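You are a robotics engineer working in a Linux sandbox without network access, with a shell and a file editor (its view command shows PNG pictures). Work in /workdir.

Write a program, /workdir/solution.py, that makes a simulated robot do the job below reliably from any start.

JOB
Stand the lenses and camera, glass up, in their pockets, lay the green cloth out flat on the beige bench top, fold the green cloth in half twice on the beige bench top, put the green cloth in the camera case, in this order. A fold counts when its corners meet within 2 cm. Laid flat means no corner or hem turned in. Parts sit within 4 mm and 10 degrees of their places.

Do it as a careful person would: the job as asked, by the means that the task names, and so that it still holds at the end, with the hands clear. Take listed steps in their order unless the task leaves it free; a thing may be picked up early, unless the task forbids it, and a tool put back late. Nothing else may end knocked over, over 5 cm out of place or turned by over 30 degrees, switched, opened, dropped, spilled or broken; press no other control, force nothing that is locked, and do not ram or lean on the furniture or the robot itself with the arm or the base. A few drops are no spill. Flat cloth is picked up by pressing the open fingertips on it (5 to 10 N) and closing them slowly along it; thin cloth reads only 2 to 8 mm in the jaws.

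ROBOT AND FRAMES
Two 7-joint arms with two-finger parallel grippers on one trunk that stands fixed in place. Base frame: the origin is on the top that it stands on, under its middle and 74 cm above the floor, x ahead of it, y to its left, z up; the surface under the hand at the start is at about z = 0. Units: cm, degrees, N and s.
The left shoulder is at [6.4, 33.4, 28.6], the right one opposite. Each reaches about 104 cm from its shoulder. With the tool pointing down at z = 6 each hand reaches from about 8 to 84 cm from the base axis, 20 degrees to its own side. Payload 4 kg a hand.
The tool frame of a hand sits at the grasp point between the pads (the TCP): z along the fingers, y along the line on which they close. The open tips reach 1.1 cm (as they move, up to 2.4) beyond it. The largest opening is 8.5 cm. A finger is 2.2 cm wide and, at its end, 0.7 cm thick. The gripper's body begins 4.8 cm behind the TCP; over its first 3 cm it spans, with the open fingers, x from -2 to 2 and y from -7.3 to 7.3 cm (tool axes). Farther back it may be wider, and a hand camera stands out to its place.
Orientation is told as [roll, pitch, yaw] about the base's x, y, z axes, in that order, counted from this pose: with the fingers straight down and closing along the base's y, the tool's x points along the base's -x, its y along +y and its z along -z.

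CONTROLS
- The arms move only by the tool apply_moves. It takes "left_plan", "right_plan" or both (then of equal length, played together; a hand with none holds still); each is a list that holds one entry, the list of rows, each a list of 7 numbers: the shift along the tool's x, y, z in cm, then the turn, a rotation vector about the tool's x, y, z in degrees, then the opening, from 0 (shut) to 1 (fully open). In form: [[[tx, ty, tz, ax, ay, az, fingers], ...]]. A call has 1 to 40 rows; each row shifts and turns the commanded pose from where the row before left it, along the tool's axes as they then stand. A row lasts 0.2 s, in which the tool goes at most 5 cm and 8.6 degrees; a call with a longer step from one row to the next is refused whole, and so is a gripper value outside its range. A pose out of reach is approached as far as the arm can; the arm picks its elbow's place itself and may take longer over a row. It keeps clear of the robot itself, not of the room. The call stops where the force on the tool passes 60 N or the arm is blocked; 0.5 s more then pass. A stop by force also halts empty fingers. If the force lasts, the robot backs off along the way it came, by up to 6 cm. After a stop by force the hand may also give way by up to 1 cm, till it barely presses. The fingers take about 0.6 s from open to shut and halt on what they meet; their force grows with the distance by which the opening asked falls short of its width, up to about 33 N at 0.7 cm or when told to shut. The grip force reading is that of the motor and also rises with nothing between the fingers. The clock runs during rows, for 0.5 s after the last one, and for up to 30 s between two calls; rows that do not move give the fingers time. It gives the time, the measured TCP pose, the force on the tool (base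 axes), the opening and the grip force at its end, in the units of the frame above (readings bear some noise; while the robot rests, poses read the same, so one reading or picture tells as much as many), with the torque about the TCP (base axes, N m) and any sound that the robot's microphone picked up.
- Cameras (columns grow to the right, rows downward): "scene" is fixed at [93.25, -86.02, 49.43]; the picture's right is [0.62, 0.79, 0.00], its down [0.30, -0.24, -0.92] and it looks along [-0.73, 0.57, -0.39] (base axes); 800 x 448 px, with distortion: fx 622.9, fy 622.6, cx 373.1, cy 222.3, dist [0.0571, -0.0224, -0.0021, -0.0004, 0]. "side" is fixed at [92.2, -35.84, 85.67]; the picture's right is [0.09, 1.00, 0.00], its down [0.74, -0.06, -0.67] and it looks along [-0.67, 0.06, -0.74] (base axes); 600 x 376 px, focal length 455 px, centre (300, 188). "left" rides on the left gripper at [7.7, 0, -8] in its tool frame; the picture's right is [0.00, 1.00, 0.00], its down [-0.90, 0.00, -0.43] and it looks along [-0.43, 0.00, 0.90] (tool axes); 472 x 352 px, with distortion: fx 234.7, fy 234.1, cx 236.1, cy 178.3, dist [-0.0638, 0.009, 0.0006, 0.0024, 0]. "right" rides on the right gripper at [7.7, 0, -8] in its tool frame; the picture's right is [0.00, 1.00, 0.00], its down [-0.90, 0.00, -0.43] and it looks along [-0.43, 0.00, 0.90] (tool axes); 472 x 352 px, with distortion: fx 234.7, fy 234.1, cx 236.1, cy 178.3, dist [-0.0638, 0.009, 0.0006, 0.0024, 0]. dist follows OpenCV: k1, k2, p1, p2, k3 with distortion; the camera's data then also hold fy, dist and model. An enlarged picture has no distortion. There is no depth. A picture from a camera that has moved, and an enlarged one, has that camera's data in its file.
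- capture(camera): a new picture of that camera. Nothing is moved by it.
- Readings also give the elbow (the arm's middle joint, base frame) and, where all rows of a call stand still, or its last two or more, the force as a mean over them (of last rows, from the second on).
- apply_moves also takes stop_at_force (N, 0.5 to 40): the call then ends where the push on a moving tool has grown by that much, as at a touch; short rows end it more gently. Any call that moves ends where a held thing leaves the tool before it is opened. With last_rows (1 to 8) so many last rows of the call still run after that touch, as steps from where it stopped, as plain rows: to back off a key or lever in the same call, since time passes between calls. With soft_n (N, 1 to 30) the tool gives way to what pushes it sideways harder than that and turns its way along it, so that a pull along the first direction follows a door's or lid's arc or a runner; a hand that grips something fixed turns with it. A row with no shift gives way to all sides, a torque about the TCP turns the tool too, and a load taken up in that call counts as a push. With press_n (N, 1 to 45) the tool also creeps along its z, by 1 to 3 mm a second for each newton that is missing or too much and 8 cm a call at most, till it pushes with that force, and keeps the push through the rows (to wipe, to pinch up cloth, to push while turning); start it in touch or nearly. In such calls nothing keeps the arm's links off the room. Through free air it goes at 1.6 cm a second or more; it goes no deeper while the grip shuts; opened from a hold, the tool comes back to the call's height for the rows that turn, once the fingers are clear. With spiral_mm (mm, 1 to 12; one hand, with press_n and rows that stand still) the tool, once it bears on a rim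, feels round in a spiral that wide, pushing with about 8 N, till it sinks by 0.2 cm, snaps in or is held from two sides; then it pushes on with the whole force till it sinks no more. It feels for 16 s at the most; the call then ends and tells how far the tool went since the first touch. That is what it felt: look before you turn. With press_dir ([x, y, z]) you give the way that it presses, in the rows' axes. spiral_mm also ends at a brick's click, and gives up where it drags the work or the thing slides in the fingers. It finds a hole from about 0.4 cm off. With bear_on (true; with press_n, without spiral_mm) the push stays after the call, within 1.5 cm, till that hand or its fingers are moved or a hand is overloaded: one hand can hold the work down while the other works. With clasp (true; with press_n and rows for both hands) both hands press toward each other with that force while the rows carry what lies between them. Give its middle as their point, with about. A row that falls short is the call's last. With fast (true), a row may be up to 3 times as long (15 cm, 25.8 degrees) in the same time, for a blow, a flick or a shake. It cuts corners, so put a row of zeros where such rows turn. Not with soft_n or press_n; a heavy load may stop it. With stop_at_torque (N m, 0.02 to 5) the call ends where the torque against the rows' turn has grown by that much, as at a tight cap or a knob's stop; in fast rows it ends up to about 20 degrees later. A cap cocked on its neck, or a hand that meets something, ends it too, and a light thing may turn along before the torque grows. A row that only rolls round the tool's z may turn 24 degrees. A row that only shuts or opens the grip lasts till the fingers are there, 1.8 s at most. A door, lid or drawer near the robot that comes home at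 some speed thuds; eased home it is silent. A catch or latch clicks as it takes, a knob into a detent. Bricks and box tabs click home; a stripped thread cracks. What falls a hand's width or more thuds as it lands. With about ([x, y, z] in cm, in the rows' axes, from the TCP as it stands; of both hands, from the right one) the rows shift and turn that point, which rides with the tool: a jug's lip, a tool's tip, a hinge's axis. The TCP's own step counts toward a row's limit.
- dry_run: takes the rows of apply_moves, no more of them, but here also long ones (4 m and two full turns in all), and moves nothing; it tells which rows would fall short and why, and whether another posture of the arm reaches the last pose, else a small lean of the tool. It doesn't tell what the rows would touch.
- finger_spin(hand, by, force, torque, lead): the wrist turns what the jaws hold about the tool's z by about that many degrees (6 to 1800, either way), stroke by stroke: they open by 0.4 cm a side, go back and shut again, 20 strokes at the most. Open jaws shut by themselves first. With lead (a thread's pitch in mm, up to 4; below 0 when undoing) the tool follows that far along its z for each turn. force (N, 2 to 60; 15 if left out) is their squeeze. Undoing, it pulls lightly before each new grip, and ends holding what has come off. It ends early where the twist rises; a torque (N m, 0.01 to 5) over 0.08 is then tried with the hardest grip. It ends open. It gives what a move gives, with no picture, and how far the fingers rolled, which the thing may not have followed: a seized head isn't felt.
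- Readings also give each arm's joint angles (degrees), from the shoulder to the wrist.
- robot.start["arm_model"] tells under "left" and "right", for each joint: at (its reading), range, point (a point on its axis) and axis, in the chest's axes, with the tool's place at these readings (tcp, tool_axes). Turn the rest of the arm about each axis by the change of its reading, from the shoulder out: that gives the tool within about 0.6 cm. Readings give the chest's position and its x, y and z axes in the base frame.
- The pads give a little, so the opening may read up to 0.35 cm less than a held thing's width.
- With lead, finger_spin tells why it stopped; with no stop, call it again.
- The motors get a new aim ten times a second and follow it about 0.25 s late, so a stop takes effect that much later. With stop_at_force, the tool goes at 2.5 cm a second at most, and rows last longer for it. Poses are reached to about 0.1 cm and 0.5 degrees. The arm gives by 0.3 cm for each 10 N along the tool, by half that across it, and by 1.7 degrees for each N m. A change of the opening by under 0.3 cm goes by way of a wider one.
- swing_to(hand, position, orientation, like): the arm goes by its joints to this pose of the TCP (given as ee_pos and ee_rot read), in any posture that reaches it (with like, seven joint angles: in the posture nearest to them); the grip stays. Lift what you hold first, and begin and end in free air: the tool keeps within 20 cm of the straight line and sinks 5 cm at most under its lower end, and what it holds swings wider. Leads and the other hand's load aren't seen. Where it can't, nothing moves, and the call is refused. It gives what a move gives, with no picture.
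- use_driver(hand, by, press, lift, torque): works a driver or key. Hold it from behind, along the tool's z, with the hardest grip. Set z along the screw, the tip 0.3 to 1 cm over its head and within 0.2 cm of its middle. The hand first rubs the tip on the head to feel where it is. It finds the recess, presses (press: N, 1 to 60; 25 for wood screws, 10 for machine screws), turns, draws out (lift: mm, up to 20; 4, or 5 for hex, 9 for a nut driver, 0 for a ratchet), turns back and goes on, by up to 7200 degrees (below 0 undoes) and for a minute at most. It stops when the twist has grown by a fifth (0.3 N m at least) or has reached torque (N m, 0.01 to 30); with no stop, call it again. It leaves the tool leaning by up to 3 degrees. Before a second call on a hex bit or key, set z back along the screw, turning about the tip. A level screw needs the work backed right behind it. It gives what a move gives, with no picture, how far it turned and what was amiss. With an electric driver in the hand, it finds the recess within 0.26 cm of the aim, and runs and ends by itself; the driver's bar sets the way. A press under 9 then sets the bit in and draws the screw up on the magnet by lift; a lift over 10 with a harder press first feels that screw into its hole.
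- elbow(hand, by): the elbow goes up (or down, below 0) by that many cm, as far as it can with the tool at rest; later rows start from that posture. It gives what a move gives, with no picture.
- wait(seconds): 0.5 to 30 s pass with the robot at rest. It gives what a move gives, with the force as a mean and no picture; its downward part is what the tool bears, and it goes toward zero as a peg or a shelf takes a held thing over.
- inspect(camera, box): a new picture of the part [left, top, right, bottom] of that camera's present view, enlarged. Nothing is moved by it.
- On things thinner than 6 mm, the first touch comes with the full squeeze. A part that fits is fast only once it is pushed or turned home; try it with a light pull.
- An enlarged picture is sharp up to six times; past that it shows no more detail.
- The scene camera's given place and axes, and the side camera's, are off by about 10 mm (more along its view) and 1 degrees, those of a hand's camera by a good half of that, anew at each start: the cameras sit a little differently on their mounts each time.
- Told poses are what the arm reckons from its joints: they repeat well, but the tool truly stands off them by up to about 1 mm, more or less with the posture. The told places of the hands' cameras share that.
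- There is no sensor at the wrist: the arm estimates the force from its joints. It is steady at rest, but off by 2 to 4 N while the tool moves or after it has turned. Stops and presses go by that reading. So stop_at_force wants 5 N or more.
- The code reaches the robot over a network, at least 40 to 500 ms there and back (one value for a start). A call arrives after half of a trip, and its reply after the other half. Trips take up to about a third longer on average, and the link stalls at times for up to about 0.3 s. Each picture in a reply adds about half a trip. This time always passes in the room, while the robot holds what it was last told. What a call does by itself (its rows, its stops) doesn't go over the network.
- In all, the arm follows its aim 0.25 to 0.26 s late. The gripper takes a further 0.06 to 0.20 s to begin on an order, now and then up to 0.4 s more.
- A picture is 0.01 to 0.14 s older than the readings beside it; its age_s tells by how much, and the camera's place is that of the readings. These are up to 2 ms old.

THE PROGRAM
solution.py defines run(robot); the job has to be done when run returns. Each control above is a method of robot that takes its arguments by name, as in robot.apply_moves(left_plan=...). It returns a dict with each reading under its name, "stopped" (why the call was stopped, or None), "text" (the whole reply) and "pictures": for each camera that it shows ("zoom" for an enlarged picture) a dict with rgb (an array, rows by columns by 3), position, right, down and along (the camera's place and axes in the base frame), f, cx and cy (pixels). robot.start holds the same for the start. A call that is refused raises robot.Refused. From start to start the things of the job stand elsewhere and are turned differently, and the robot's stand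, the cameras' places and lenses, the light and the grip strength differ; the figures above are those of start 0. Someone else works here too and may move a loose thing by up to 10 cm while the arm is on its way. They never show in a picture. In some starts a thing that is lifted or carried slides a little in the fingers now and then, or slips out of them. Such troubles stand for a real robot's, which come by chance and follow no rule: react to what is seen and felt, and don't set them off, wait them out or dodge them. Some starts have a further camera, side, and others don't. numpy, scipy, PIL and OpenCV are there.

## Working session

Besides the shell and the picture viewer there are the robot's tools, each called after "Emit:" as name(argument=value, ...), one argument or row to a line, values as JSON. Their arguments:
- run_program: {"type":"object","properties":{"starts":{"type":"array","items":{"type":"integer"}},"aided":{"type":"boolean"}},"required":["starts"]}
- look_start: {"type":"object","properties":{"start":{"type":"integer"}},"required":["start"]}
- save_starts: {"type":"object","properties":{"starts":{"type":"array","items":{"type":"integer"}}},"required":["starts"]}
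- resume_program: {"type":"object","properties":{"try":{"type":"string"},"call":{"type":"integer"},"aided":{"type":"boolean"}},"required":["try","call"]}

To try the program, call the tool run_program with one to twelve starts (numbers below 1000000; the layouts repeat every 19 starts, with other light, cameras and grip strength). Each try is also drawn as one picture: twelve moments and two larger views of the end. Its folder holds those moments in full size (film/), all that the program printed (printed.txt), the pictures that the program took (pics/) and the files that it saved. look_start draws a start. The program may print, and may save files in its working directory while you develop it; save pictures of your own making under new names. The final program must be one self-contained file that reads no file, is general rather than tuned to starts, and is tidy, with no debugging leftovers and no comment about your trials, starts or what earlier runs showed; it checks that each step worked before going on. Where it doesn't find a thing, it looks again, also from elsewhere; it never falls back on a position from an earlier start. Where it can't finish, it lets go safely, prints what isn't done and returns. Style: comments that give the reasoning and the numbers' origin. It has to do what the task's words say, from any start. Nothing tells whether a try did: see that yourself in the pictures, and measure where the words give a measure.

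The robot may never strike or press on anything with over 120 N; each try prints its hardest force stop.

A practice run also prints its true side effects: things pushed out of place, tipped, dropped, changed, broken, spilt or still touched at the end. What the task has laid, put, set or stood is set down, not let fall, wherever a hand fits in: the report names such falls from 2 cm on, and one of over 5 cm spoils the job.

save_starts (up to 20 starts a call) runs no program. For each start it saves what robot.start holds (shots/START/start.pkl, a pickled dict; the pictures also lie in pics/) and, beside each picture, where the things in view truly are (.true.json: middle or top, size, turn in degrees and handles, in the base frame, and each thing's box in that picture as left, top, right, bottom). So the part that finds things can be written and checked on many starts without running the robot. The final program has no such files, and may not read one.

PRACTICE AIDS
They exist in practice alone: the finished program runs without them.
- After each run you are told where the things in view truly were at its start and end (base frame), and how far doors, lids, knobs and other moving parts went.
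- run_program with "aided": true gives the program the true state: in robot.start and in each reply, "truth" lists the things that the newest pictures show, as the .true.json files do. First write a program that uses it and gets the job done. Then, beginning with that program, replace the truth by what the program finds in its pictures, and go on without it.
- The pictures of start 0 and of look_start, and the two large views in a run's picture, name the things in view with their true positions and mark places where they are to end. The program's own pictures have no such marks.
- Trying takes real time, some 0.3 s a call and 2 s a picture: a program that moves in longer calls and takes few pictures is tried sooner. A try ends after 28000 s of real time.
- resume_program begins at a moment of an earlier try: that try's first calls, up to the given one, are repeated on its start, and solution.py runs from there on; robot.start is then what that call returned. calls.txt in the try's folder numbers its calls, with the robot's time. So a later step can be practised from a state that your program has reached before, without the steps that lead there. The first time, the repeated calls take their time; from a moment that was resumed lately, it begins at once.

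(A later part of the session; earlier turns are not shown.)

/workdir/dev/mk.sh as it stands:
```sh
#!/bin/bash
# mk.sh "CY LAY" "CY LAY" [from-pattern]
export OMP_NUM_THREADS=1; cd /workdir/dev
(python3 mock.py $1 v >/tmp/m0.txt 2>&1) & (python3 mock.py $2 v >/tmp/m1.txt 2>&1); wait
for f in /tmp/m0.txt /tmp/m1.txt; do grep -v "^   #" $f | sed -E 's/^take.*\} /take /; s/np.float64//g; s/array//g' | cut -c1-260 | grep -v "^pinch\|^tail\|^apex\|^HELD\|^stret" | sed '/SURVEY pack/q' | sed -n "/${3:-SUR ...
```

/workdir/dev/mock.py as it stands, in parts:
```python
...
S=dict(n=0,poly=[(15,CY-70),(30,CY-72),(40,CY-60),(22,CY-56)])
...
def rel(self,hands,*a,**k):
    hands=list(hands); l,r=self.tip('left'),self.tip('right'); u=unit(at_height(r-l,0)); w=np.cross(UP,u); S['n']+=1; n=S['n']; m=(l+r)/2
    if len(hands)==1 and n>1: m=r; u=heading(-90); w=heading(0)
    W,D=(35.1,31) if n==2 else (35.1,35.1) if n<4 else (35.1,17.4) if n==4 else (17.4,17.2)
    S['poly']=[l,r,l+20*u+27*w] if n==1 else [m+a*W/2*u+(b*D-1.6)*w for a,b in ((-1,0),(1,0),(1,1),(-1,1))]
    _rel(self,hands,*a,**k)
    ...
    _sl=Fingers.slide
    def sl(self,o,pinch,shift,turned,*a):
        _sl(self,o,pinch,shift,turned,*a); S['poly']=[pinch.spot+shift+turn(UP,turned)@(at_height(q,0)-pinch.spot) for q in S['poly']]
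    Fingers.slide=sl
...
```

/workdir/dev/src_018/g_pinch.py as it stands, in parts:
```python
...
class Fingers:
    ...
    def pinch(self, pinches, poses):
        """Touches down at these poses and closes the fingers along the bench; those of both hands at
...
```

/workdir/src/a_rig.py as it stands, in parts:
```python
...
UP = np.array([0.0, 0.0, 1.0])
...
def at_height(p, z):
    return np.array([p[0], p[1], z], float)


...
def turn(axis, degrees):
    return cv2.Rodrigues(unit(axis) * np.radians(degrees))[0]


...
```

```bash
cd /workdir; sed -n 1,420p src/h_cloth.py
```

```text
# ---------------------------------------------------------------- spreading and folding the cloth

CLOTH = 35.1  # its side, measured lying flat
NEAR_LEFT, NEAR_RIGHT, FAR_RIGHT, FAR_LEFT = range(4)
UNTIDY, FLAT, HALVED, QUARTERED, PACKED = range(5)
OVERHANG = 3.9  # of a corner that is to be clamped; 2.6 cm of it come between the pads


class NotSeen(Trouble):
    """A picture shows no cloth."""


class Folding:
    """Lays the cloth flat, folds it twice and puts it in the case.

    All of it is done by one move: hang the cloth in front of the bench and draw it in over the
    edge. What hangs is pulled straight by its own weight, so nothing can turn under."""

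    HEM_BITE, R1, SWERVE, ROUNDS, APEX, LAND = 2.2, 3.5, -50, 14, 'clamp', 3.6

    def __init__(self, scene):
        self.scene, self.rig, self.fingers = scene, scene.rig, Fingers(scene)
        # The work is done to the right of the board, where both arms reach.
        self.board_y = scene.case.board.to_base([0, Case.BOARD[0][1], 0])[1]
        self.left_y = min(self.board_y - 3.5, -17)
        self.middle = np.array([25, scene.case.origin[1] - 60, 0])  # where to look first
        self.edge_x = None
        self.stage = UNTIDY

    def run(self):
        """Looks at the cloth and does the step that is due, over and over."""
        tries = 0  # at this stage; after two, the cloth is shaken out afresh
        for _ in range(self.ROUNDS):
            try:
                self.put_down()
                self.edge_x = self.edge_x or self.find_edge()
                outline = self.survey()
                stage = self.judge(outline)
                tries, self.stage = 1 + tries * (stage == self.stage), stage
                if stage == PACKED:
                    return
                if stage > UNTIDY and tries < 3:
                    (self.halve, self.quarter, self.pack)[stage - FLAT](outline)
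                elif self.nearly_flat(outline) and tries < 3:
                    self.lay_again(outline)
                else:
                    self.stage, tries = UNTIDY, 0
                    self.shake_out(outline)
            except Trouble as trouble:
                print(f"Looking again: {trouble}.")

    def find_edge(self):
        self.make_room()
        for x, y in ((50, -20), (58, -12), (44, -26)):
            spot = np.array([x, self.left_y + y, 0])
            edge_x = front_edge(self.scene.look_at("right", spot, 44), spot[1])
            if edge_x:
                return edge_x
        raise Trouble("the bench's front edge isn't to be seen")

    def make_room(self):
        self.scene.travel("left", (np.array([40, max(self.left_y, self.middle[1]) + 32, 30]), tool_axes(150)))

    def outline_in(self, view):
        rim = cloth_rim(view)
        if rim is None:
            raise NotSeen("the cloth isn't to be seen")
        return Outline(view, rim, self.scene.case.height(Outline(view, rim).middle) + 0.15)

    def see(self, hand, middle, distance):
        """The outline in a picture from above that is about square to the bench."""
        twist = wrap(180 - easy_yaw(hand, middle)) if hand == "right" else 0
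        return self.outline_in(self.scene.look_at(hand, middle, distance, twist=twist))

    def survey(self):
        """The whole outline, wherever on the bench the cloth is."""
        distance = (47, 40, 30, 30)[self.stage]
        for first in [self.middle] + [np.array([35, self.board_y + y, 0]) for y in (-20, -50, 10)]:
            self.middle = first
            with contextlib.suppress(NotSeen):
                for _ in range(3):
                    self.make_room()
                    outline = self.see("right", self.middle - (1.5, 0, 0), distance)
                    off, self.middle, distance = length(outline.middle - self.middle), outline.middle, 47
                    if not outline.cut_off and off < 6:
                        return outline
            distance = 47
        raise Trouble("the cloth isn't to be seen")

    def judge(self, outline):
        """The stage that the outline shows: the next one, still the same, or else UNTIDY."""
        corners, gaps = outline.corners()
        sides = length(corners - np.roll(corners, -1, axis=0))
        on_bench = corners[:, 0].max() < self.edge_x + 0.7 and corners[:, 1].max() < self.board_y + 0.5
        # Its top is up to 1.5 cm over the floor, so at the wall it shows 0.6 cm beyond it.
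        in_case = within(self.scene.case.to_own(outline.points), *Case.BAY, 0.6).all()
        for stage in (self.stage + 1, self.stage):
            # Corners that miss each other by the 2 cm allowed add 1 cm across the fold and 2 cm along it.
            wanted, slack = {UNTIDY: (0, 0), FLAT: (35.3, 1.3), HALVED: ((35.5, 17.4), (1.7, 1.4)),
                             QUARTERED: (18.1, 1.5), PACKED: (18.1, 1.8)}[stage]
            if (np.all(abs(sides.reshape(2, 2) - wanted) < slack) and (in_case if stage == PACKED else on_bench or stage == self.stage)
                    and max(*gaps, outline.waviness(corners)) < (1.3 if stage == FLAT else 1.8)):
                return stage
        return UNTIDY

    def nearly_flat(self, outline):
        """Whether the far hem lies straight from corner to corner."""
        corners, gaps = outline.corners()
        return (outline.area > 0.7 * CLOTH ** 2 and gaps[[FAR_LEFT, FAR_RIGHT]].max() < 2
                and abs(length(corners[FAR_LEFT] - corners[FAR_RIGHT]) - CLOTH) < 1.7)

    def routes(self, tips, hang, end, swerve=0):
        """For each hand the places that its fingertips pass from tips on, each with the bearing in
        which the cloth is to trail: straight up, so that nothing is dragged askew; out, till after
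        three steps it hangs, hang cm long, in front of the bench; and in, till the left one is at end.
        The way bends by swerve degrees at its end."""
        line = at_height(tips[1] - tips[0], 0)
        skew = wrap(bearing(line) + 90)
        x, y, z = end
        aside = 0.08 * swerve  # so that the hand on the inside of the curve doesn't back up
        lifted = at_height(tips[0], min(hang + 4, 20))
        out = np.array([self.edge_x + 5, y + aside, hang + 4])
        steps = [(lifted, skew), ((lifted + out) / 2, skew / 2), (out, 0),
                 (at_height(out, min(0.45 * hang, 12)), 0), ((self.edge_x, out[1], 5), 0)]
        if swerve:
            steps += [((x - 1, out[1], 3.5), 0), ((x - 2, y + 0.8 * aside, 3.2), swerve / 3),
                      ((x - 1.6, y + 0.4 * aside, 3.0), swerve / 1.5), (end, swerve)]
        else:
            steps += [((x + 6, y, 3.5), 0), ((x + 3, y, z + 1.2), 0), (end, 0)]
        return {hand: [(left + k * length(line) * heading(trail - 90), trail) for left, trail in steps]
                for k, hand in enumerate(HANDS)}

    def draw_in(self, outline, pinches, *way):
        """Makes these pinches, the left hand's first, and takes the cloth along the routes for that
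        way. Both hands move as one piece and lean only as the cloth can bend: it keeps any shear."""
        fingers = self.fingers
        routes = self.routes([pinch.spot for pinch in pinches], *way)
        fingers.take(outline, {
            hand: pinch._replace(route=[(place, trail - route[0][1]) for place, trail in (*route[:3:2], route[-1])])
            for pinch, (hand, route) in zip(pinches, routes.items())})
        ways = {hand: [(place, turn(UP, trail - route[0][1]) @ self.rig.pose(hand)[1], trail) for place, trail in route]
                for hand, route in self.routes(list(map(fingers.tip, HANDS)), *way).items()}
        fingers.carry({hand: steps[:1] for hand, steps in ways.items()}, speed=12, rest=1)
        self.hanging()
        fingers.carry({hand: steps[1:3] for hand, steps in ways.items()}, rest=2)
        self.hanging()
        fingers.carry({hand: steps[3:] for hand, steps in ways.items()})

    def stretch_and_draw(self, yaws, hang, span, end_x):
        """Hangs what the hands hold in front of the bench, pulls it taut, to this span at most, and
        draws it in till the hands are at end_x. The tools have the first pair of yaws in the air
        and the second on the bench."""
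        fingers = self.fingers

        def follow(tips, yaws, steps, **options):
            routes = self.routes(tips, hang, np.array([end_x, self.left_y - 2, 1.8]))
            fingers.carry({hand: [(place, tool_axes(yaw + trail)) for place, trail in routes[hand][steps]]
                           for yaw, hand in zip(yaws, HANDS)}, **options)

        follow(list(map(fingers.tip, HANDS)), yaws[0], slice(3), rest=2)
        self.rig.move({"right": [easy_pose("right", fingers.tip("left") - (0, span, 0), tool_axes(yaws[0][1]))]},
                      speed=2.5, stop_at_force=10)
        print("stretched", length(fingers.tip("right") - fingers.tip("left")))
        self.hanging()
        follow([fingers.tip("left"), fingers.tip("right") + (0, 0.8, 0)], yaws[1], slice(2, None))

    def hanging(self):
        pass

    def take_first(self, hand, outline, pinches, tries=4):
        """Makes the first of these pinches that the hand can get at, a little askew if need be."""
        for wanted in pinches:
            edge = wanted.spot - wanted.at_edge * (wanted.opening - 1.4) * heading(wanted.way)
            options = [wanted._replace(spot=edge + turn(UP, off) @ (wanted.spot - edge), way=wanted.way + off)
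                       for off in (0, 20, -20, 40, -40)]
            costs = [abs(pinch.way - wanted.way) / 4 + self.fingers.plan({hand: pinch})[0] for pinch in options]
            if min(costs) < 60 and edge[0] < self.edge_x - 1:
                return self.fingers.take(outline, {hand: options[np.argmin(costs)]}, tries)
        raise Trouble("the cloth can't be got at")

    def take_corner(self, outline, tip, depth):
        """Slides the cloth, by a spot so deep inside the corner at tip, till that corner points out over
        the bench's edge, and clamps it. Gives the last outline."""
        fingers = self.fingers
        for _ in range(3):
            corner = outline.corner(tip, 2.5 if tip[0] < self.edge_x + 1.5 else 5.0)
            # Pointing inward, the right hand reaches the edge only in front of its own shoulder.
            goal = np.array([self.edge_x + OVERHANG, np.clip(corner.place[1], -41, min(self.board_y - 15, -26)), 0])
            if np.all(abs(goal - corner.place) < (0.9, 3, 1)) and abs(wrap(180 - corner.inward)) < 15:
                fingers.clamp(np.array([self.edge_x, corner.place[1], 0]))
                return outline
            if length(corner.place - tip) > 5:
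                break
            spot = corner.place + depth * heading(corner.inward)
            shift = goal - (depth, 0, 0) - spot
            if fingers.holds("left"):
                fingers.carry({"left": [(fingers.tip("left") + (shift[0], 0, 2), self.rig.pose("left")[1])]})
            fingers.slide(outline, spot, corner.inward + 90, shift, wrap(180 - corner.inward))
            outline = self.see("right", goal - (11, 0, 0), 34)
            tip = outline.farthest(0)
        raise Trouble("the corner doesn't come to hang over the edge")

    def shake_out(self, outline):
        """Gets two neighbouring corners into the hands and lays the cloth out.

        Hung from a point of its hem, its lowest point is a corner. Hung from both, its lowest point
        is a neighbour of that corner."""
        fingers = self.fingers
        tips = sorted(outline.tips(), key=lambda tip: tip.angle / 10 - length(tip.place - outline.middle)
                      - 0.3 * tip.place[0])
        pinches = [edge_pinch(tip.place, tip.inward, 3.0) for tip in tips if tip.place[1] < self.board_y - 3]
        if outline.area > min(450, 0.8 * np.prod(cv2.minAreaRect(outline.points[:, :2].astype(np.float32))[1])):
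            # It lies spread or folded. A low ridge takes the top layer alone; and it is made well
            # off a corner, since hung from two opposite ones, the others hang together.
            hems = [outline.beside(tip.place, along) for along in (12, -12)
                    for tip in sorted(tips, key=lambda tip: tip.place @ heading(135))]
            pinches = [ridge_pinch(hem.place + 4 * heading(hem.inward), hem.inward + 90, 3.2) for hem in hems]
        pinches += [ridge_pinch((outline.middle + tip.place) / 2, 90, 5.0) for tip in tips]
        # Should it hang over the edge, a pinch close to it could let it slide off.
        self.take_first("right", outline, sorted(pinches, key=lambda pinch: pinch.spot[0] > self.edge_x - 7))

        self.take_tail()
        self.stretch_and_draw([(180, 150)] * 2, 31, 40, self.edge_x - 28)
        fingers.release({"right": 2.5 * heading(180)})

        self.middle = np.array([44, self.left_y - CLOTH / 2, 0])
        outline = self.see("right", self.middle + (3, -3, 0), 38)
        apex = max(outline.tips(180), key=lambda tip: tip.place[0] - tip.angle / 20)
        print("apex", apex, length(apex.place - fingers.tip("left")))
        if apex.angle > 140 or not 26 < length(apex.place - fingers.tip("left")) < CLOTH + 1:
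            raise Trouble("the lowest point wasn't the next corner")
        if self.APEX == 'clamp':
            self.take_corner(outline, apex.place, 7.5)
        else:
            self.take_first("right", outline, [edge_pinch(apex.place, apex.inward, 2.4)])
        self.stretch_and_draw([(90, 90), (45, 135)], CLOTH - 2, CLOTH - 2, self.edge_x - CLOTH)
        self.smooth_out()

    def take_tail(self):
        """Draws what the right hand holds over the bench's edge, and pinches its tail with the left."""
        fingers, y = self.fingers, self.left_y - 7
        start, axes = fingers.tip("right"), tool_axes(165)
        # It hangs up to 47 cm long, its corners up to 10 cm off the plumb line.
        out = self.edge_x + 11
        fingers.carry({"right": [((max(start[0], 34), start[1] + np.clip(y - start[1], -5, 5), 33), axes),
                                 ((48, y, 49), axes), ((out, y, 48), axes)]}, speed=20, rest=2)
        fingers.carry({"right": [((out, y, 18), axes), ((33, y, 16), axes)]}, speed=20)
        self.middle = np.array([40, y - 5, 0])
        for z in (22, 26, 29, 31):
            fingers.carry({"right": [((24, y - 14, z), axes)]})
            outline = self.see("left", np.array([46, y - 3, 0]), 34)
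            tail = max(outline.tips(180), key=lambda tip: tip.place @ heading(15) - tip.angle / 20)
            print("tail", tail)
            # A tail that is rolled to a point stands off the bench. The tilted finger would pass over a flat one.
            pinch = (edge_pinch(tail.place, tail.inward, 2.7) if tail.angle < 85 else
                     ridge_pinch(tail.place + 2.7 * heading(tail.inward), tail.inward, 3.2))
            if tail.place[0] < self.edge_x - 5 and attempt(lambda: self.take_first("left", outline, [pinch], 2), 1):
                return
        raise Trouble("the cloth's tail can't be got hold of")

    def smooth_out(self):
        self.fingers.release(dict.fromkeys(HANDS, 2.5 * heading(180)), smooth=True)
        self.middle = np.array([self.edge_x - 2 - CLOTH / 2, self.left_y - CLOTH / 2, 0])

    def lay_again(self, outline):
        """Lays the cloth out by its far hem, which the last laying left straight."""
        corners, gaps = outline.corners()
        hem = corners[FAR_RIGHT] - corners[FAR_LEFT]
        # The fingers keep off a corner or side that is turned in, or they would crease it so.
        insets = 1.8 + np.maximum(1.4 * gaps - 0.7, 0) + max(CLOTH - 0.7 - length(hem), 0)
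        pinches = [edge_pinch(outline.beside(corners[k] + side * insets[k] * unit(hem)).place, bearing(hem) - 90,
                              self.HEM_BITE) for k, side in ((FAR_LEFT, 1), (FAR_RIGHT, -1))]
        self.draw_in(outline, pinches, CLOTH - self.HEM_BITE - 1,
                     (self.edge_x - 1.5 - CLOTH + self.HEM_BITE, self.left_y - insets[FAR_LEFT], 1.8))
        self.smooth_out()

    def halve(self, outline):
        """Lifts the line between the middles of the left and right hems. Both halves then hang from it,
        corner to corner, and are laid down together.

        The cloth keeps the shear that it lies with, so the line is turned most of the way toward
        square to those hems."""
        sides = outline.corners()[0][[[NEAR_LEFT, FAR_LEFT], [NEAR_RIGHT, FAR_RIGHT]], :]
        ends = sides.mean(axis=1)
        across = unit((sides[:, 1] - sides[:, 0]).sum(axis=0))
        ends -= 0.7 * ((ends[1] - ends[0]) @ across) * np.outer((-0.5, 0.5), across)
        along = unit(ends[1] - ends[0])
        pinches = [ridge_pinch(end + ((outline.beside(end).place - end) @ along + inset) * along, bearing(along) + 90, self.R1)
                   for end, inset in zip(ends, (2.2, -2.2))]
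        self.draw_in(outline, pinches, (CLOTH - self.R1) / 2, (self.edge_x - 14, self.left_y - 1.5, 1.8), self.SWERVE)
        self.middle = at_height(sum(map(self.fingers.tip, HANDS)) / 2 + 7 * heading(self.SWERVE), 0)
        self.fingers.release(dict.fromkeys(HANDS, -2.5 * heading(self.SWERVE)))

    def quarter(self, outline):
        """Takes the halved cloth by its left end, draws it in lengthwise, and brings that end back
        over onto the other."""
        rig, fingers = self.rig, self.fingers
        outline = self.take_corner(outline, outline.corners()[0][FAR_LEFT], 7.5)
        # The left hand pinches the end 2 cm from the first fold; there the top layer carries both.
        spine = outline.corner(outline.farthest(90))
        hem = heading(spine.inward + 45)
        pinch = edge_pinch(outline.beside(spine.place + 2.0 * hem).place, spine.inward - 45, 2.8, drop=0.2)
        y, turned = self.left_y - 4, wrap(180 - pinch.way)
        way = CLOTH - 2, (self.edge_x - CLOTH + 2, y, 5)
        fingers.take(outline, {"left": pinch._replace(route=[(np.array([self.edge_x - 2, y, 2]), turned)])})
        tips = list(map(fingers.tip, HANDS))
        inset = turn(UP, turned) @ at_height(tips[0] - spine.place, 0)
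        left_axes, right_axes = turn(UP, turned) @ rig.pose("left")[1], tool_axes(45, 35, 135)

        # The hands are only 12 cm apart, so their wrists lean away from each other.
        routes = self.routes(tips, *way)
        ways = {"left": [(place, turn(UP, trail) @ left_axes, -25) for place, trail in routes["left"]],
                "right": [(place, tool_axes(90 + trail / 2, 25, 90 + trail), trail) for place, trail in routes["right"]]}
        fingers.carry({hand: steps[:3] for hand, steps in ways.items()}, rest=2)
        # Going back up and down at 45 degrees, they neither lift the lower half nor drag over it.
        for steps, axes in zip(ways.values(), (left_axes, right_axes)):
            steps += [(steps[-1][0] + (12.5, 0, 9), *steps[-1][1:]), (steps[-1][0] + (21, 0, 3), axes, 0)]
        fingers.carry({hand: steps[3:] for hand, steps in ways.items()}, rest=1)

        left, right = map(self.corner_below, HANDS)
        skew = turn(UP, bearing(left - right) - 90)
        # Let go from this height, the ends fall outward by a little more than the fingers had of them.
        left, right = left + skew @ (inset - (0.3, 0, 0)), right + self.LAND * skew @ heading(135)
        left = right + length(tips[0] - tips[1]) * unit(left - right)
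        print("BELOW", left, right)
        fingers.carry({"left": [(at_height(left, 1.8), skew @ left_axes, 0)],
                       "right": [(at_height(right, 1.6), skew @ right_axes, 135)]}, speed=8, rest=1)
        self.hanging()
        fingers.release({"left": 3 * skew @ heading(0), "right": 4 * skew @ heading(-45)}, 2.5)
        self.middle = (left + right) / 2 - (6, 0, 0)

    def corner_below(self, hand):
        """The corner of the cloth's far end on that hand's side."""
        guess = np.array([self.edge_x - 2.5, self.fingers.tip(hand)[1] + 1 + 2.5 * SIDE[hand], 0])
        return self.outline_in(self.rig.look(hand)).farthest(45 * SIDE[hand], guess)

    def pack(self, outline):
        """Lifts the folded cloth by its four corners, which keeps them together, and lays it into the
        case along the bay's diagonal. Its lower tip trips on the rim, so it can't turn under."""
        scene, fingers = self.scene, self.fingers
        scene.measure_case("left")
        scene.park("left")
        self.take_corner(outline, outline.farthest(-25), 11)
        bay = scene.case.to_base([*np.mean(Case.BAY, axis=0), Case.BAY_Z])
        trail = bearing(scene.case.axes[:, 0]) - 45
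        # Of its 25 cm from corner to corner, 22 hang under the fingers and 9 lie between them and its middle.
        start, end = fingers.tip("right"), bay - 9 * heading(trail) + 1.4 * UP
        upright, leaning = tool_axes(trail - 90), tool_axes(trail - 90, 20, trail)
        fingers.carry({"right": [(start + (-4, 0, 11), tool_axes(90, 15, 180)), (start + (-8, 0, 26), tool_axes(90)),
                                 (at_height(end + 30 * heading(trail), 27), upright),
                                 (at_height(end + 30 * heading(trail), 24), upright)]}, rest=2)
        fingers.carry({"right": [(at_height(end + 24 * heading(trail), 22), upright),
                                 (end + 3 * heading(trail) + 1.5 * UP, leaning, trail), (end, leaning, trail)]},
                      speed=12, rest=1)
        self.hanging()
        fingers.release({"right": -2.2 * heading(trail)}, 2.2)  # as much as the bay's corner has room for
        self.middle = at_height(bay, 0)

    def put_down(self):
        """If a step was broken off: takes an empty hand out of the way, brings what is still held over
        the work place, and lets go of it."""
        fingers, rig = self.fingers, self.rig
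        tips = {hand: fingers.tip(hand) for hand in HANDS if fingers.holds(hand)}
        for hand in HANDS:
            if hand not in tips and (tips or fingers.tip(hand)[2] < 6):
                rig.move({hand: [(*easy_pose(hand, fingers.tip(hand) + (0, SIDE[hand] * aside, 6), rig.pose(hand)[1]), 4.0)
                                 for aside in (0, 10)]})
        if tips and max(tip[2] for tip in tips.values()) > 3.5:
            x, y, z = np.max(list(tips.values()), axis=0)
            aside = min(self.left_y - (4 if len(tips) == 2 else 10) - y, 0)
            rig.move({hand: [easy_pose(hand, at_height(tip + (to_x - x, aside, 0), height), rig.pose(hand)[1])
                             for to_x, height in ((x, max(z, 8)), (32, max(z, 28)), (26, 3))]
                      for hand, tip in tips.items()}, speed=15)
            self.middle = at_height(np.mean(list(map(fingers.tip, tips)), axis=0) + (8, 0, 0), 0)
        if tips:
            fingers.release({hand: 3 * unit(at_height(fingers.tip(hand) - self.middle, 0)) for hand in tips})
```

```bash
cd /workdir; cat dev/exp14.py; cat dev/b.sh; cat dev/resbase.py; cat src/d_clothsee.py; cat src/i_main.py
```

```text
_G=Fingers
class Fingers(_G):
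    def peek(self,hand='right',at=None):
        self.rig.look(hand,box_points(self.tip(hand)+UP if at is None else at,3.5)); cl()
    def clamp(self,edge):
        log('CLAMP',edge); cl()
        try: _G.clamp(self,edge)
        finally: self.peek()
_F=Folding
class Folding(_F):
    ROUNDS=30; last='heap'; n=0; m=0
    def hanging(self):
        f=self.fingers
        if self.last in('quarter','pack'): log('HELD',self.last,[f.tip(h).round(2).tolist() for h in HANDS]); f.peek()
    def corner_below(self,hand):
        c=_F.corner_below(self,hand); log('corner',hand,c); cl(); return c
    def judge(self,o):
        s=_F.judge(self,o); t=cl(); c,g=o.corners(); k=np.array(t['own_corners']); D=np.sort(length(k[:,None]-k),axis=1)
        log('SURVEY',self.last,'->',s,'miss %.1f'%(D[:,1].max() if self.last=='halve' else D.max()),'area %.0f'%o.area,'gaps',g,'sides',length(c-np.roll(c,-1,0)),'wav %.2f'%o.waviness(c),c[:,:2].round(1).tolist())
        if self.last in('quarter',) and D.max()<7:
            i=length(c-k.mean(0)).argmin(); inward=bearing(o.middle-c[i]); q=at_height(c[i]+1.4*heading(inward),0)
            self.scene.look_at('right',q,20,45,inward,points=q+circle(4.5,0,12)); zoom(self.rig,o.middle,15,tag='quarter')
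        if s==PACKED: s=0
        T=_t.time()-_T0
        if T>TMAX and s!=QUARTERED or s==0 and T>TMAX-(1000 if self.last in('quarter','pack') or not self.nearly_flat(o) else 600): raise SystemExit
        return s
def _w(n):
    def f(self,*a):
        Folding.last=n; return getattr(_F,n)(self,*a)
    setattr(Folding,n,f)
for n in 'shake_out lay_again halve quarter pack'.split(): _w(n)
def go(robot):
    global KEY
    for t in robot.start.get('truth',[]):
        if 'centre' in t: _TR[t['name']]=t
    KEY=layout()
    rig=Rig(robot); scene=Scene(rig); scene.get_bearings(); f=Folding(scene)
    f.run(); log('END',f.stage)
TMAX=1900
#!/bin/sh
cd /workdir; cat src/*.py dev/hook.py dev/resbase.py dev/exp$1.py > solution.py; shift; for a in "$@"; do echo "$a" >> solution.py; done; python3 -c "compile(open('solution.py').read(),'s','exec')"; date +%T

class _R:
    def __init__(s,robot): s._r=robot; s.start=dict(robot.start); s.Refused=robot.Refused
    def __getattr__(s,n): return getattr(s._r,n)
_FIX={}; _Z=[0]
def zoom(rig,p,half=20,cam=None,tag=''):
    cam=cam or 'scene'
    if cam not in _FIX:
        try: _FIX[cam]=rig.call('capture',camera=cam)['pictures'][cam]
        except Trouble: _FIX[cam]=None
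    c=_FIX[cam]
    if c is None: return
    d=np.asarray(p,float)-c['position']; z=d@c['along']; u=c['f']*(d@c['right'])/z+c['cx']; v=c['f']*(d@c['down'])/z+c['cy']; h=half*c['f']/z
    H,W=c['rgb'].shape[:2]; h=min(h,H/1.4-1); u=np.clip(u,h,W-h); v=np.clip(v,.7*h,H-.7*h)
    r=rig.call('inspect',camera=cam,box=[int(u-h),int(v-.7*h),int(u+h),int(v+.7*h)])
    _Z[0]+=1; cv2.imwrite('z%02d_%s.png'%(_Z[0],tag),r['pictures']['zoom']['rgb'][:,:,::-1]); log('   zoom',_Z[0],tag); cl()
def resumed(robot):
    key=np.r_[robot.start['right_ee_pos'],robot.start['left_ee_pos']]
    for t in robot.start.get('truth',[]):
        if 'centre' in t: _TR[t['name']]=t
    cc=_TR['green cloth']['centre']
    e=min(_RES,key=lambda e:length(key-e[2])+length(np.subtract(cc,e[5])))
    log('RESUMED',e[0],e[1],length(key-e[2]),length(np.subtract(cc,e[5]))); cl()
    r=_R(robot); r.start['pictures']=dict(robot.start['pictures']); r.start['pictures']['left']=robot.capture(camera='left')['pictures']['left']; _N[0]=e[1]+1
    rig=Rig(r); scene=Scene(rig); scene.case=Case(*e[4])
    for h in HANDS: rig.mount[h][:]=e[3][h]
    v=rig.first_view['right']
    return e[0],rig,scene,Outline(v,cloth_rim(v))
_run=run
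def run(robot):
    import traceback
    try: go(robot)
    except SystemExit: pass
    except Exception: log('EXC',traceback.format_exc())
def report(f,name,stage):
    f.stage=stage; o=f.survey(); t=cl(); c,g=o.corners(); k=np.array(t['own_corners'])
    D=np.sort(length(k[:,None]-k),axis=1)
    log('SURVEY',name,'->',f.judge(o),'miss %.1f'%(D[:,1].max() if stage==FLAT else D.max()),'area %.0f'%o.area,'gaps',g,'sides',length(c-np.roll(c,-1,0)),'wav %.2f'%o.waviness(c),c[:,:2].round(1).tolist())
    return o


# ---------------------------------------------------------------- seeing the cloth

def greenness(view):
    """About 0 on bench, case and robot, 0.2 to 0.4 on the cloth; shadows don't change it."""
    red, green, blue = np.moveaxis((view.smooth - 6) / (view.bench_colour() - 6), 2, 0)
    return np.minimum((green - red) / (green + red), 3 * (green - blue) / (green + blue) + 0.08)


OUTLINE_STEP = 0.2
Tip = collections.namedtuple("Tip", "place inward angle")


def cloth_rim(view):
    """The pixels round the largest green patch, or None."""
    green = cv2.resize(greenness(view), None, fx=2, fy=2)
    mask = cv2.morphologyEx((green > 0.075).astype(np.uint8), cv2.MORPH_OPEN, np.ones((3, 3)))
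    mask = cv2.morphologyEx(mask, cv2.MORPH_CLOSE, np.ones((5, 5)))  # the sheen on a crease is grey
    count, labels = cv2.connectedComponents(mask)
    sure = np.bincount(labels[green > 0.18], minlength=count)
    sure[0] = 0
    if sure.max() < 600:
        return None
    rims, _ = cv2.findContours((labels == sure.argmax()).astype(np.uint8), cv2.RETR_EXTERNAL,
                               cv2.CHAIN_APPROX_NONE)
    return max(rims, key=len)[:, 0] / 2 - 0.25


class Outline:
    """The outline of the lying cloth, anticlockwise, in the base frame."""

    def __init__(self, view, rim, z=0.15):
        self.view = view
        self.cut_off = bool(rim.min() < 1 or np.any(rim > view.size - 2))
        points = ndimage.gaussian_filter1d(view.on_plane(rim, z), 1.2, axis=0, mode="wrap")
        moments = cv2.moments(points[:, :2].astype(np.float32))
        self.area = moments["m00"]
        self.middle = np.array([moments["m10"] / self.area, moments["m01"] / self.area, 0])
        if cv2.contourArea(points[:, :2].astype(np.float32), oriented=True) < 0:
            points = points[::-1]
        run = np.r_[0, np.cumsum(length(np.diff(points, axis=0)))]
        even = np.arange(0, run[-1], OUTLINE_STEP)
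        self.points = np.c_[np.interp(even, run, points[:, 0]), np.interp(even, run, points[:, 1]),
                            np.zeros(len(even))]

    def angles(self, arm):
        """The inner angle at each point between the chords of that length, and its bisector."""
        steps = int(arm / OUTLINE_STEP)
        ahead, back = (np.roll(self.points, k, axis=0) - self.points for k in (-steps, steps))
        first = np.degrees(np.arctan2(ahead[:, 1], ahead[:, 0]))
        angle = (np.degrees(np.arctan2(back[:, 1], back[:, 0])) - first) % 360
        return angle, first + angle / 2

    def tips(self, bluntest=140):
        """The points that stick out."""
        wide, inward = self.angles(4.0)
        angle = (wide + self.angles(1.2)[0]) / 2
        least = ndimage.minimum_filter1d(angle, int(4.0 / OUTLINE_STEP), mode="wrap")
        return [Tip(self.points[k], inward[k], angle[k])
                for k in np.flatnonzero((angle == least) & (angle < bluntest))]

    def beside(self, place, along=0.0):
        """The point that lies so far along the outline from the one nearest to a place."""
        k = (length(self.points - place).argmin() + round(along / OUTLINE_STEP)) % len(self.points)
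        angle, inward = self.angles(2.0)
        return Tip(self.points[k], inward[k], angle[k])

    def shift_in(self, view, spot):
        """How far a closer view has the outline round a spot shifted: by the arms' errors, a few
        mm. Raises Trouble if it shows something else there."""
        grid = plane_grid(spot[:2] - 8, spot[:2] + 8, 0.1, 0.15)
        pixels = view.pixels(grid)
        usable = view.inside(pixels) & (sample(cv2.dilate(view.fingers(), np.ones((9, 9))), pixels) == 0)
        green = sample(greenness(view), pixels) > 0.075
        before = np.zeros(np.add(green.shape, 20), np.uint8)
        cv2.fillPoly(before, [np.round(160 * (self.points - grid[0, 0] + 1)[:, 1::-1]).astype(np.int32)], 1, shift=4)
        wrong = 0.01 * cv2.matchTemplate(before.astype(np.float32), green.astype(np.float32), cv2.TM_SQDIFF,
                                         mask=usable.astype(np.float32))  # in cm2
        shifts = -plane_grid((-1, -1), (1.05, 1.05), 0.1, 0)
        best = np.unravel_index((wrong + 1.5 * length(shifts)).argmin(), wrong.shape)
        print("shift_in", shifts[best], wrong[best], 0.01 * usable.sum())
        if wrong[best] > 0.002 * usable.sum():
            raise Trouble("the cloth isn't where it was")
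        return shifts[best]

    def farthest(self, way, around=None):
        """The point that lies farthest toward a bearing: of all, or of those within 6 cm of a place."""
        away = 0 if around is None else np.maximum(length(self.points - around) - 6, 0)
        return self.points[np.argmax(self.points @ heading(way) - 10 * away)]

    def corner(self, tip, skip=2.5):
        """The corner in which the two hems at a tip would meet, leaving out their last skip cm."""
        k = length(self.points - tip).argmin()
        stretch = np.arange(skip / OUTLINE_STEP, (skip + 6.5) / OUTLINE_STEP).astype(int)
        hems = [self.points[(k + way * stretch) % len(self.points)] for way in (1, -1)]
        ways = [unit(np.polyfit(stretch, hem, 1)[0]) for hem in hems]
        normals = np.cross(ways, UP)
        place = np.linalg.lstsq(normals, (normals * np.mean(hems, axis=1)).sum(axis=1), rcond=None)[0]
        return Tip(place, bearing(sum(ways)), (bearing(ways[1]) - bearing(ways[0])) % 360)

    def corners(self):
        """The four corners of a cloth that lies about square to the bench: near left, near right,
        far right, far left. Also gives how far the cloth stays from each, which is more than a few
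        mm if the corner is turned in."""
        slant = (cv2.minAreaRect(self.points[:, :2].astype(np.float32))[2] + 68) % 90 - 68
        corners = np.array([self.corner(self.farthest(slant + diagonal)).place for diagonal in (135, 225, 315, 45)])
        return corners, length(corners[:, None] - self.points).min(axis=1)

    def waviness(self, corners):
        """How far the outline strays from the straight lines between these corners."""
        polygon = corners[:, :2].astype(np.float32)
        return max(abs(cv2.pointPolygonTest(polygon, (x, y), True)) for x, y, _ in self.points[::3])


def front_edge(view, y):
    """The x at which the pale bench ends and the darker floor shows, or None."""
    grid = plane_grid((45, y - 25), (75, y + 25), 0.2, 0)
    pixels = view.pixels(grid)
    blue = np.log(sample(view.smooth, pixels)[..., 2])
    usable = view.inside(pixels) & (sample(ndimage.maximum_filter(greenness(view), 5), pixels) < 0.075)
    usable = usable[:-6] & usable[6:]
    drop = ((blue[:-6] - blue[6:]) * usable).sum(axis=1) / np.maximum(usable.sum(axis=1), 120)
    return grid[drop.argmax() + 3, 0, 0] if drop.max() > 0.2 else None


# ---------------------------------------------------------------- the job

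def run(robot):
    rig = Rig(robot)
    scene = Scene(rig)
    if not attempt(scene.get_bearings):
        print("Nothing is done: the case wasn't found.")
        return
    stowing, folding = Stowing(scene), Folding(scene)
    stowing.run()
    attempt(lambda: let_go(rig))
    if all(map(scene.seated, SHAPES)):
        folding.run()
        attempt(folding.put_down)
        attempt(lambda: scene.park("left"))
        attempt(lambda: scene.check_pockets("right"))
        stowing.run()  # in case a part has been knocked since
        attempt(lambda: let_go(rig))
    for hand in HANDS:
        attempt(lambda: scene.park(hand))
    undone = [f"standing the {name} in its pocket" for name in SHAPES if not scene.seated(name)]
    undone += ["laying the cloth flat", "the first fold", "the second fold", "putting the cloth in the case"][folding.stage:]
    print("Not done: " + "; ".join(undone) + "." if undone else "All done.")
```

```bash
cd /workdir/dev; python3 - <<'E'
s=open('mock.py').read()
s=s.replace("    hands=list(hands); l,r=","    l,r=")
open('mock.py','w').write(s)
E
./b.sh 14; time ./mk.sh "-9 0" "21 3"
```

```text
11:30:54
SURVEY heap -> 0
take 0.979822757207943 [(([-0.54,  1.6 ,  0.  ]), 108.6926186571612)]
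take 21.653060601431395 [(([-19.64,  -4.2 ,   0.  ]), 107.36518156277882)]
  roll 18 left -70
take 1.2303479207054235 [(([ 0., -0.,  0.]), 179.4440999547412)]
EXC Traceback (most recent call last):
  File "solution.py", line 2149, in run
  File "solution.py", line 2195, in go
  File "solution.py", line 1724, in run
  File "solution.py", line 2186, in f
  File "solution.py", line 1909, in shake_out
  File "solution.py", line 1874, in take_corner
  File "/workdir/dev/mock.py", line 67, in sl
    _sl(self,o,pinch,shift,turned,*a); S['poly']=[pinch.spot+shift+turn(UP,turned)@(at_height(q,0)-pinch.spot) for q in S['poly']]
                                                  ^^^^^^^^^^
AttributeError: 'numpy.nd' object has no attribute 'spot'


SURVEY heap -> 0
take 1.6606924219062442 [(([-0.54,  1.6 ,  0.  ]), 108.69261865716118)]
take 4.976454663979391 [(([-8.18, -0.62,  0.  ]), 107.17186944714592)]
  roll 18 left -72
take 1.3174410038173991 [(([ 0., -0.,  0.]), 179.44409995474098)]
EXC Traceback (most recent call last):
  File "solution.py", line 2149, in run
  File "solution.py", line 2195, in go
  File "solution.py", line 1724, in run
  File "solution.py", line 2186, in f
  File "solution.py", line 1909, in shake_out
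  File "solution.py", line 1874, in take_corner
  File "/workdir/dev/mock.py", line 67, in sl
    _sl(self,o,pinch,shift,turned,*a); S['poly']=[pinch.spot+shift+turn(UP,turned)@(at_height(q,0)-pinch.spot) for q in S['poly']]
                                                  ^^^^^^^^^^
AttributeError: 'numpy.nd' object has no attribute 'spot'


real	0m3.862s
user	0m6.983s
sys	0m0.616s
```

```bash
cd /workdir/dev; python3 - <<'E'
s=open('mock.py').read()
s=s.replace("def sl(self,o,pinch,shift,turned,*a):\n        _sl(self,o,pinch,shift,turned,*a); S['poly']=[pinch.spot+shift+turn(UP,turned)@(at_height(q,0)-pinch.spot) for q in S['poly']]",
"def sl(self,o,spot,across,shift,turned):\n        _sl(self,o,spot,across,shift,turned); S['poly']=[spot+shift+turn(UP,turned)@(at_height(q,0)-spot) for q in S['poly']]")
open('mock.py','w').write(s)
E
time ./mk.sh "-9 0" "21 3"
```

```text
SURVEY heap -> 0
take 0.979822757207943 [(([-0.54,  1.6 ,  0.  ]), 108.6926186571612)]
take 21.653060601431395 [(([-19.64,  -4.2 ,   0.  ]), 107.36518156277882)]
  roll 18 left -70
take 1.2303479207054235 [(([ 0., -0.,  0.]), 179.4440999547412)]
CLAMP [ 57.5 -41.    0. ]
  ! 30 ['clamp', 'clamp', 'travel', 'glide'] {} gap -0.5 room 7.6 (11, ([ 34., -26.,  37.]), 18, ([ 31., -36.,  41.]), ([ 34., -26.,   6.]), ([-0., -0.,  0.]))
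  ! 31 ['take_corner', 'clamp', 'clamp', 'glide'] {} gap -1.8 room 1.2 (11, ([ 34., -26.,  37.]), 18, ([ 33., -36.,  37.]), ([ 34., -26.,   6.]), ([-0., -0.,  0.]))
clamp right 0.25 30.0 [ 58.3 -41.    1.1]
  roll 32 left 91
  ! 32 ['stretch_and_draw', 'follow', 'carry', 'glide'] {} gap -1.5 room 3.4 (11, ([ 34., -26.,  39.]), 18, ([ 32., -36.,  40.]), ([ 34., -26.,   8.]), ([ 0., -0.,  0.]))
  ! 35 ['shake_out', 'smooth_out', 'rel', 'release'] {'left': ((1.11), ([ 17., -26.,   3.]), ([ 80.,  45.,   0., 103.,  18.,   7.,  37.]))} gap 2.6 room 0.2 
  ! 36 ['survey', 'make_room', 'travel', 'glide'] {'left': ((1.09), ([ 17., -25.,  11.]), ([ 80.,  36.,   0., 103.,  10.,  13.,  45.]))} gap 2.6 room 8.0 
SURVEY shake_out -> 0
take 10.08816868868873 [(([-12.  ,   2.04,   0.  ]), 90.21748553463095), (([-0.  ,  2.07,  0.  ]), 90.00000000000063)]
  ! 48 ['lay_again', 'smooth_out', 'rel', 'release'] {'left': ((1.05), ([ 18., -25.,   3.]), ([ 75.,  47.,   0.,  99., -23.,  14.,  36.]))} gap 4.7 room 0.2 
SURVEY lay_again -> 1
take 2.676025820524085 [(([ 0., -0.,  0.]), 90.00000000000021), (([ 0., -0.,  0.]), 90.00000000000021)]
SURVEY halve -> 2
take 1.3930191453535474 [(([ 0., -0.,  0.]), 175.00000000000023)]
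CLAMP [ 57.5  -36.69   0.  ]
clamp right 0.25 30.0 [ 58.3  -36.69   1.1 ]
take 12.026502568479726 [(([-10.39,  -6.59,   0.  ]), 135.28681689140188)]
BELOW [ 52.89 -26.83   0.  ] [ 53.45 -39.45   0.  ]
SURVEY quarter -> 0
take 0.9176386597451265 [(([ 0., -0.,  0.]), -177.45665663349428)]
take 21.653060601431402 [(([-19.64,  -4.2 ,   0.  ]), 107.36518156277879)]
  roll 99 left -70
take 1.4086360712743968 [(([ 0., -0.,  0.]), -134.99999999999994)]
CLAMP [ 57.5 -41.    0. ]
  ! 112 ['take_corner', 'clamp', 'clamp', 'glide'] {} gap -0.7 room 1.2 (11, ([ 44., -26.,  37.]), 20, ([ 42., -37.,  37.]), ([ 44., -26.,   6.]), ([-0., -0.,  0.]))
clamp right 0.25 30.0 [ 58.3 -41.    1.1]
  roll 113 left 91
  ! 113 ['stretch_and_draw', 'follow', 'carry', 'glide'] {} gap 1.0 room 4.0 (11, ([ 43., -26.,  39.]), 20, ([ 40., -37.,  44.]), ([ 44., -26.,   9.]), ([-1., -1.,  0.]))
  ! 116 ['shake_out', 'smooth_out', 'rel', 'release'] {'left': ((1.11), ([ 17., -26.,   3.]), ([ 80.,  45.,   0., 103.,  18.,   7.,  37.]))} gap 2.6 room 0.2 
  ! 117 ['survey', 'make_room', 'travel', 'glide'] {'left': ((1.09), ([ 17., -25.,  11.]), ([ 80.,  36.,   0., 103.,  10.,  13.,  45.]))} gap 2.6 room 8.0 
SURVEY shake_out -> 0
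take 2.221868735606775 [(([ 0.,  4., -0.]), 180.0)]
take 21.653060601431413 [(([-19.64,  -4.2 ,   0.  ]), 107.36518156277872)]
  roll 134 left -70
take 1.4086360712743968 [(([ 0., -0.,  0.]), -134.99999999999994)]
CLAMP [ 57.5 -41.    0. ]
  ! 147 ['take_corner', 'clamp', 'clamp', 'glide'] {} gap -0.7 room 1.2 (11, ([ 44., -26.,  37.]), 20, ([ 42., -37.,  37.]), ([ 44., -26.,   6.]), ([-0., -0.,  0.]))
clamp right 0.25 30.0 [ 58.3 -41.    1.1]
  roll 148 left 91
  ! 148 ['stretch_and_draw', 'follow', 'carry', 'glide'] {} gap 1.0 room 4.0 (11, ([ 43., -26.,  39.]), 20, ([ 40., -37.,  44.]), ([ 44., -26.,   9.]), ([-1., -1.,  0.]))
  ! 151 ['shake_out', 'smooth_out', 'rel', 'release'] {'left': ((1.11), ([ 17., -26.,   3.]), ([ 80.,  45.,   0., 103.,  18.,   7.,  37.]))} gap 2.6 room 0.2 
END 0

SURVEY heap -> 0
take 1.6606924219062442 [(([-0.54,  1.6 ,  0.  ]), 108.69261865716118)]
take 4.976454663979391 [(([-8.18, -0.62,  0.  ]), 107.17186944714592)]
  roll 18 left -72
take 1.3174410038173991 [(([ 0., -0.,  0.]), 179.44409995474098)]
CLAMP [ 57.5 -39.    0. ]
clamp right 0.25 30.0 [ 58.3 -39.    1.1]
  roll 32 left 90
SURVEY shake_out -> 0
take 2.8178022991399683 [(([ 0.  ,  2.07, -0.  ]), 89.99999999999976), (([ 0.  ,  2.07, -0.  ]), 89.99999999999976)]
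SURVEY lay_again -> 1
take 2.7953440395385316 [(([ 0., -0.,  0.]), 90.0), (([ 0., -0.,  0.]), 90.0)]
SURVEY halve -> 2
take 1.3862718782688148 [(([ 0., -0.,  0.]), 175.0000000000001)]
CLAMP [ 57.5  -29.19   0.  ]
clamp right 0.25 30.0 [ 58.3  -29.19   1.1 ]
take 11.835729084876945 [(([-10.39,  -6.59,   0.  ]), 135.28681689140183)]
BELOW [ 52.89 -19.33   0.  ] [ 53.45 -31.95   0.  ]
SURVEY quarter -> 0
take 0.9145606248069167 [(([ 0., -0.,  0.]), -177.4567520864899)]
take 4.976454663979384 [(([-8.18, -0.62,  0.  ]), 107.17186944714636)]
  roll 99 left -72
take 1.4863467858841914 [(([ 0., -0.,  0.]), -134.9999999999999)]
CLAMP [ 57.5 -41.    0. ]
clamp right 0.25 30.0 [ 58.3 -41.    1.1]
  roll 113 left 90
SURVEY shake_out -> 0
take 2.2622601659916133 [(([ 0.,  4., -0.]), 180.0)]
take 4.9764546639794 [(([-8.18, -0.62,  0.  ]), 107.17186944714588)]
  roll 134 left -72
take 1.4863467858841866 [(([ 0., -0.,  0.]), -134.99999999999991)]
CLAMP [ 57.5 -41.    0. ]
clamp right 0.25 30.0 [ 58.3 -41.    1.1]
  roll 148 left 90
END 0

real	0m20.235s
user	0m37.666s
sys	0m2.403s
```

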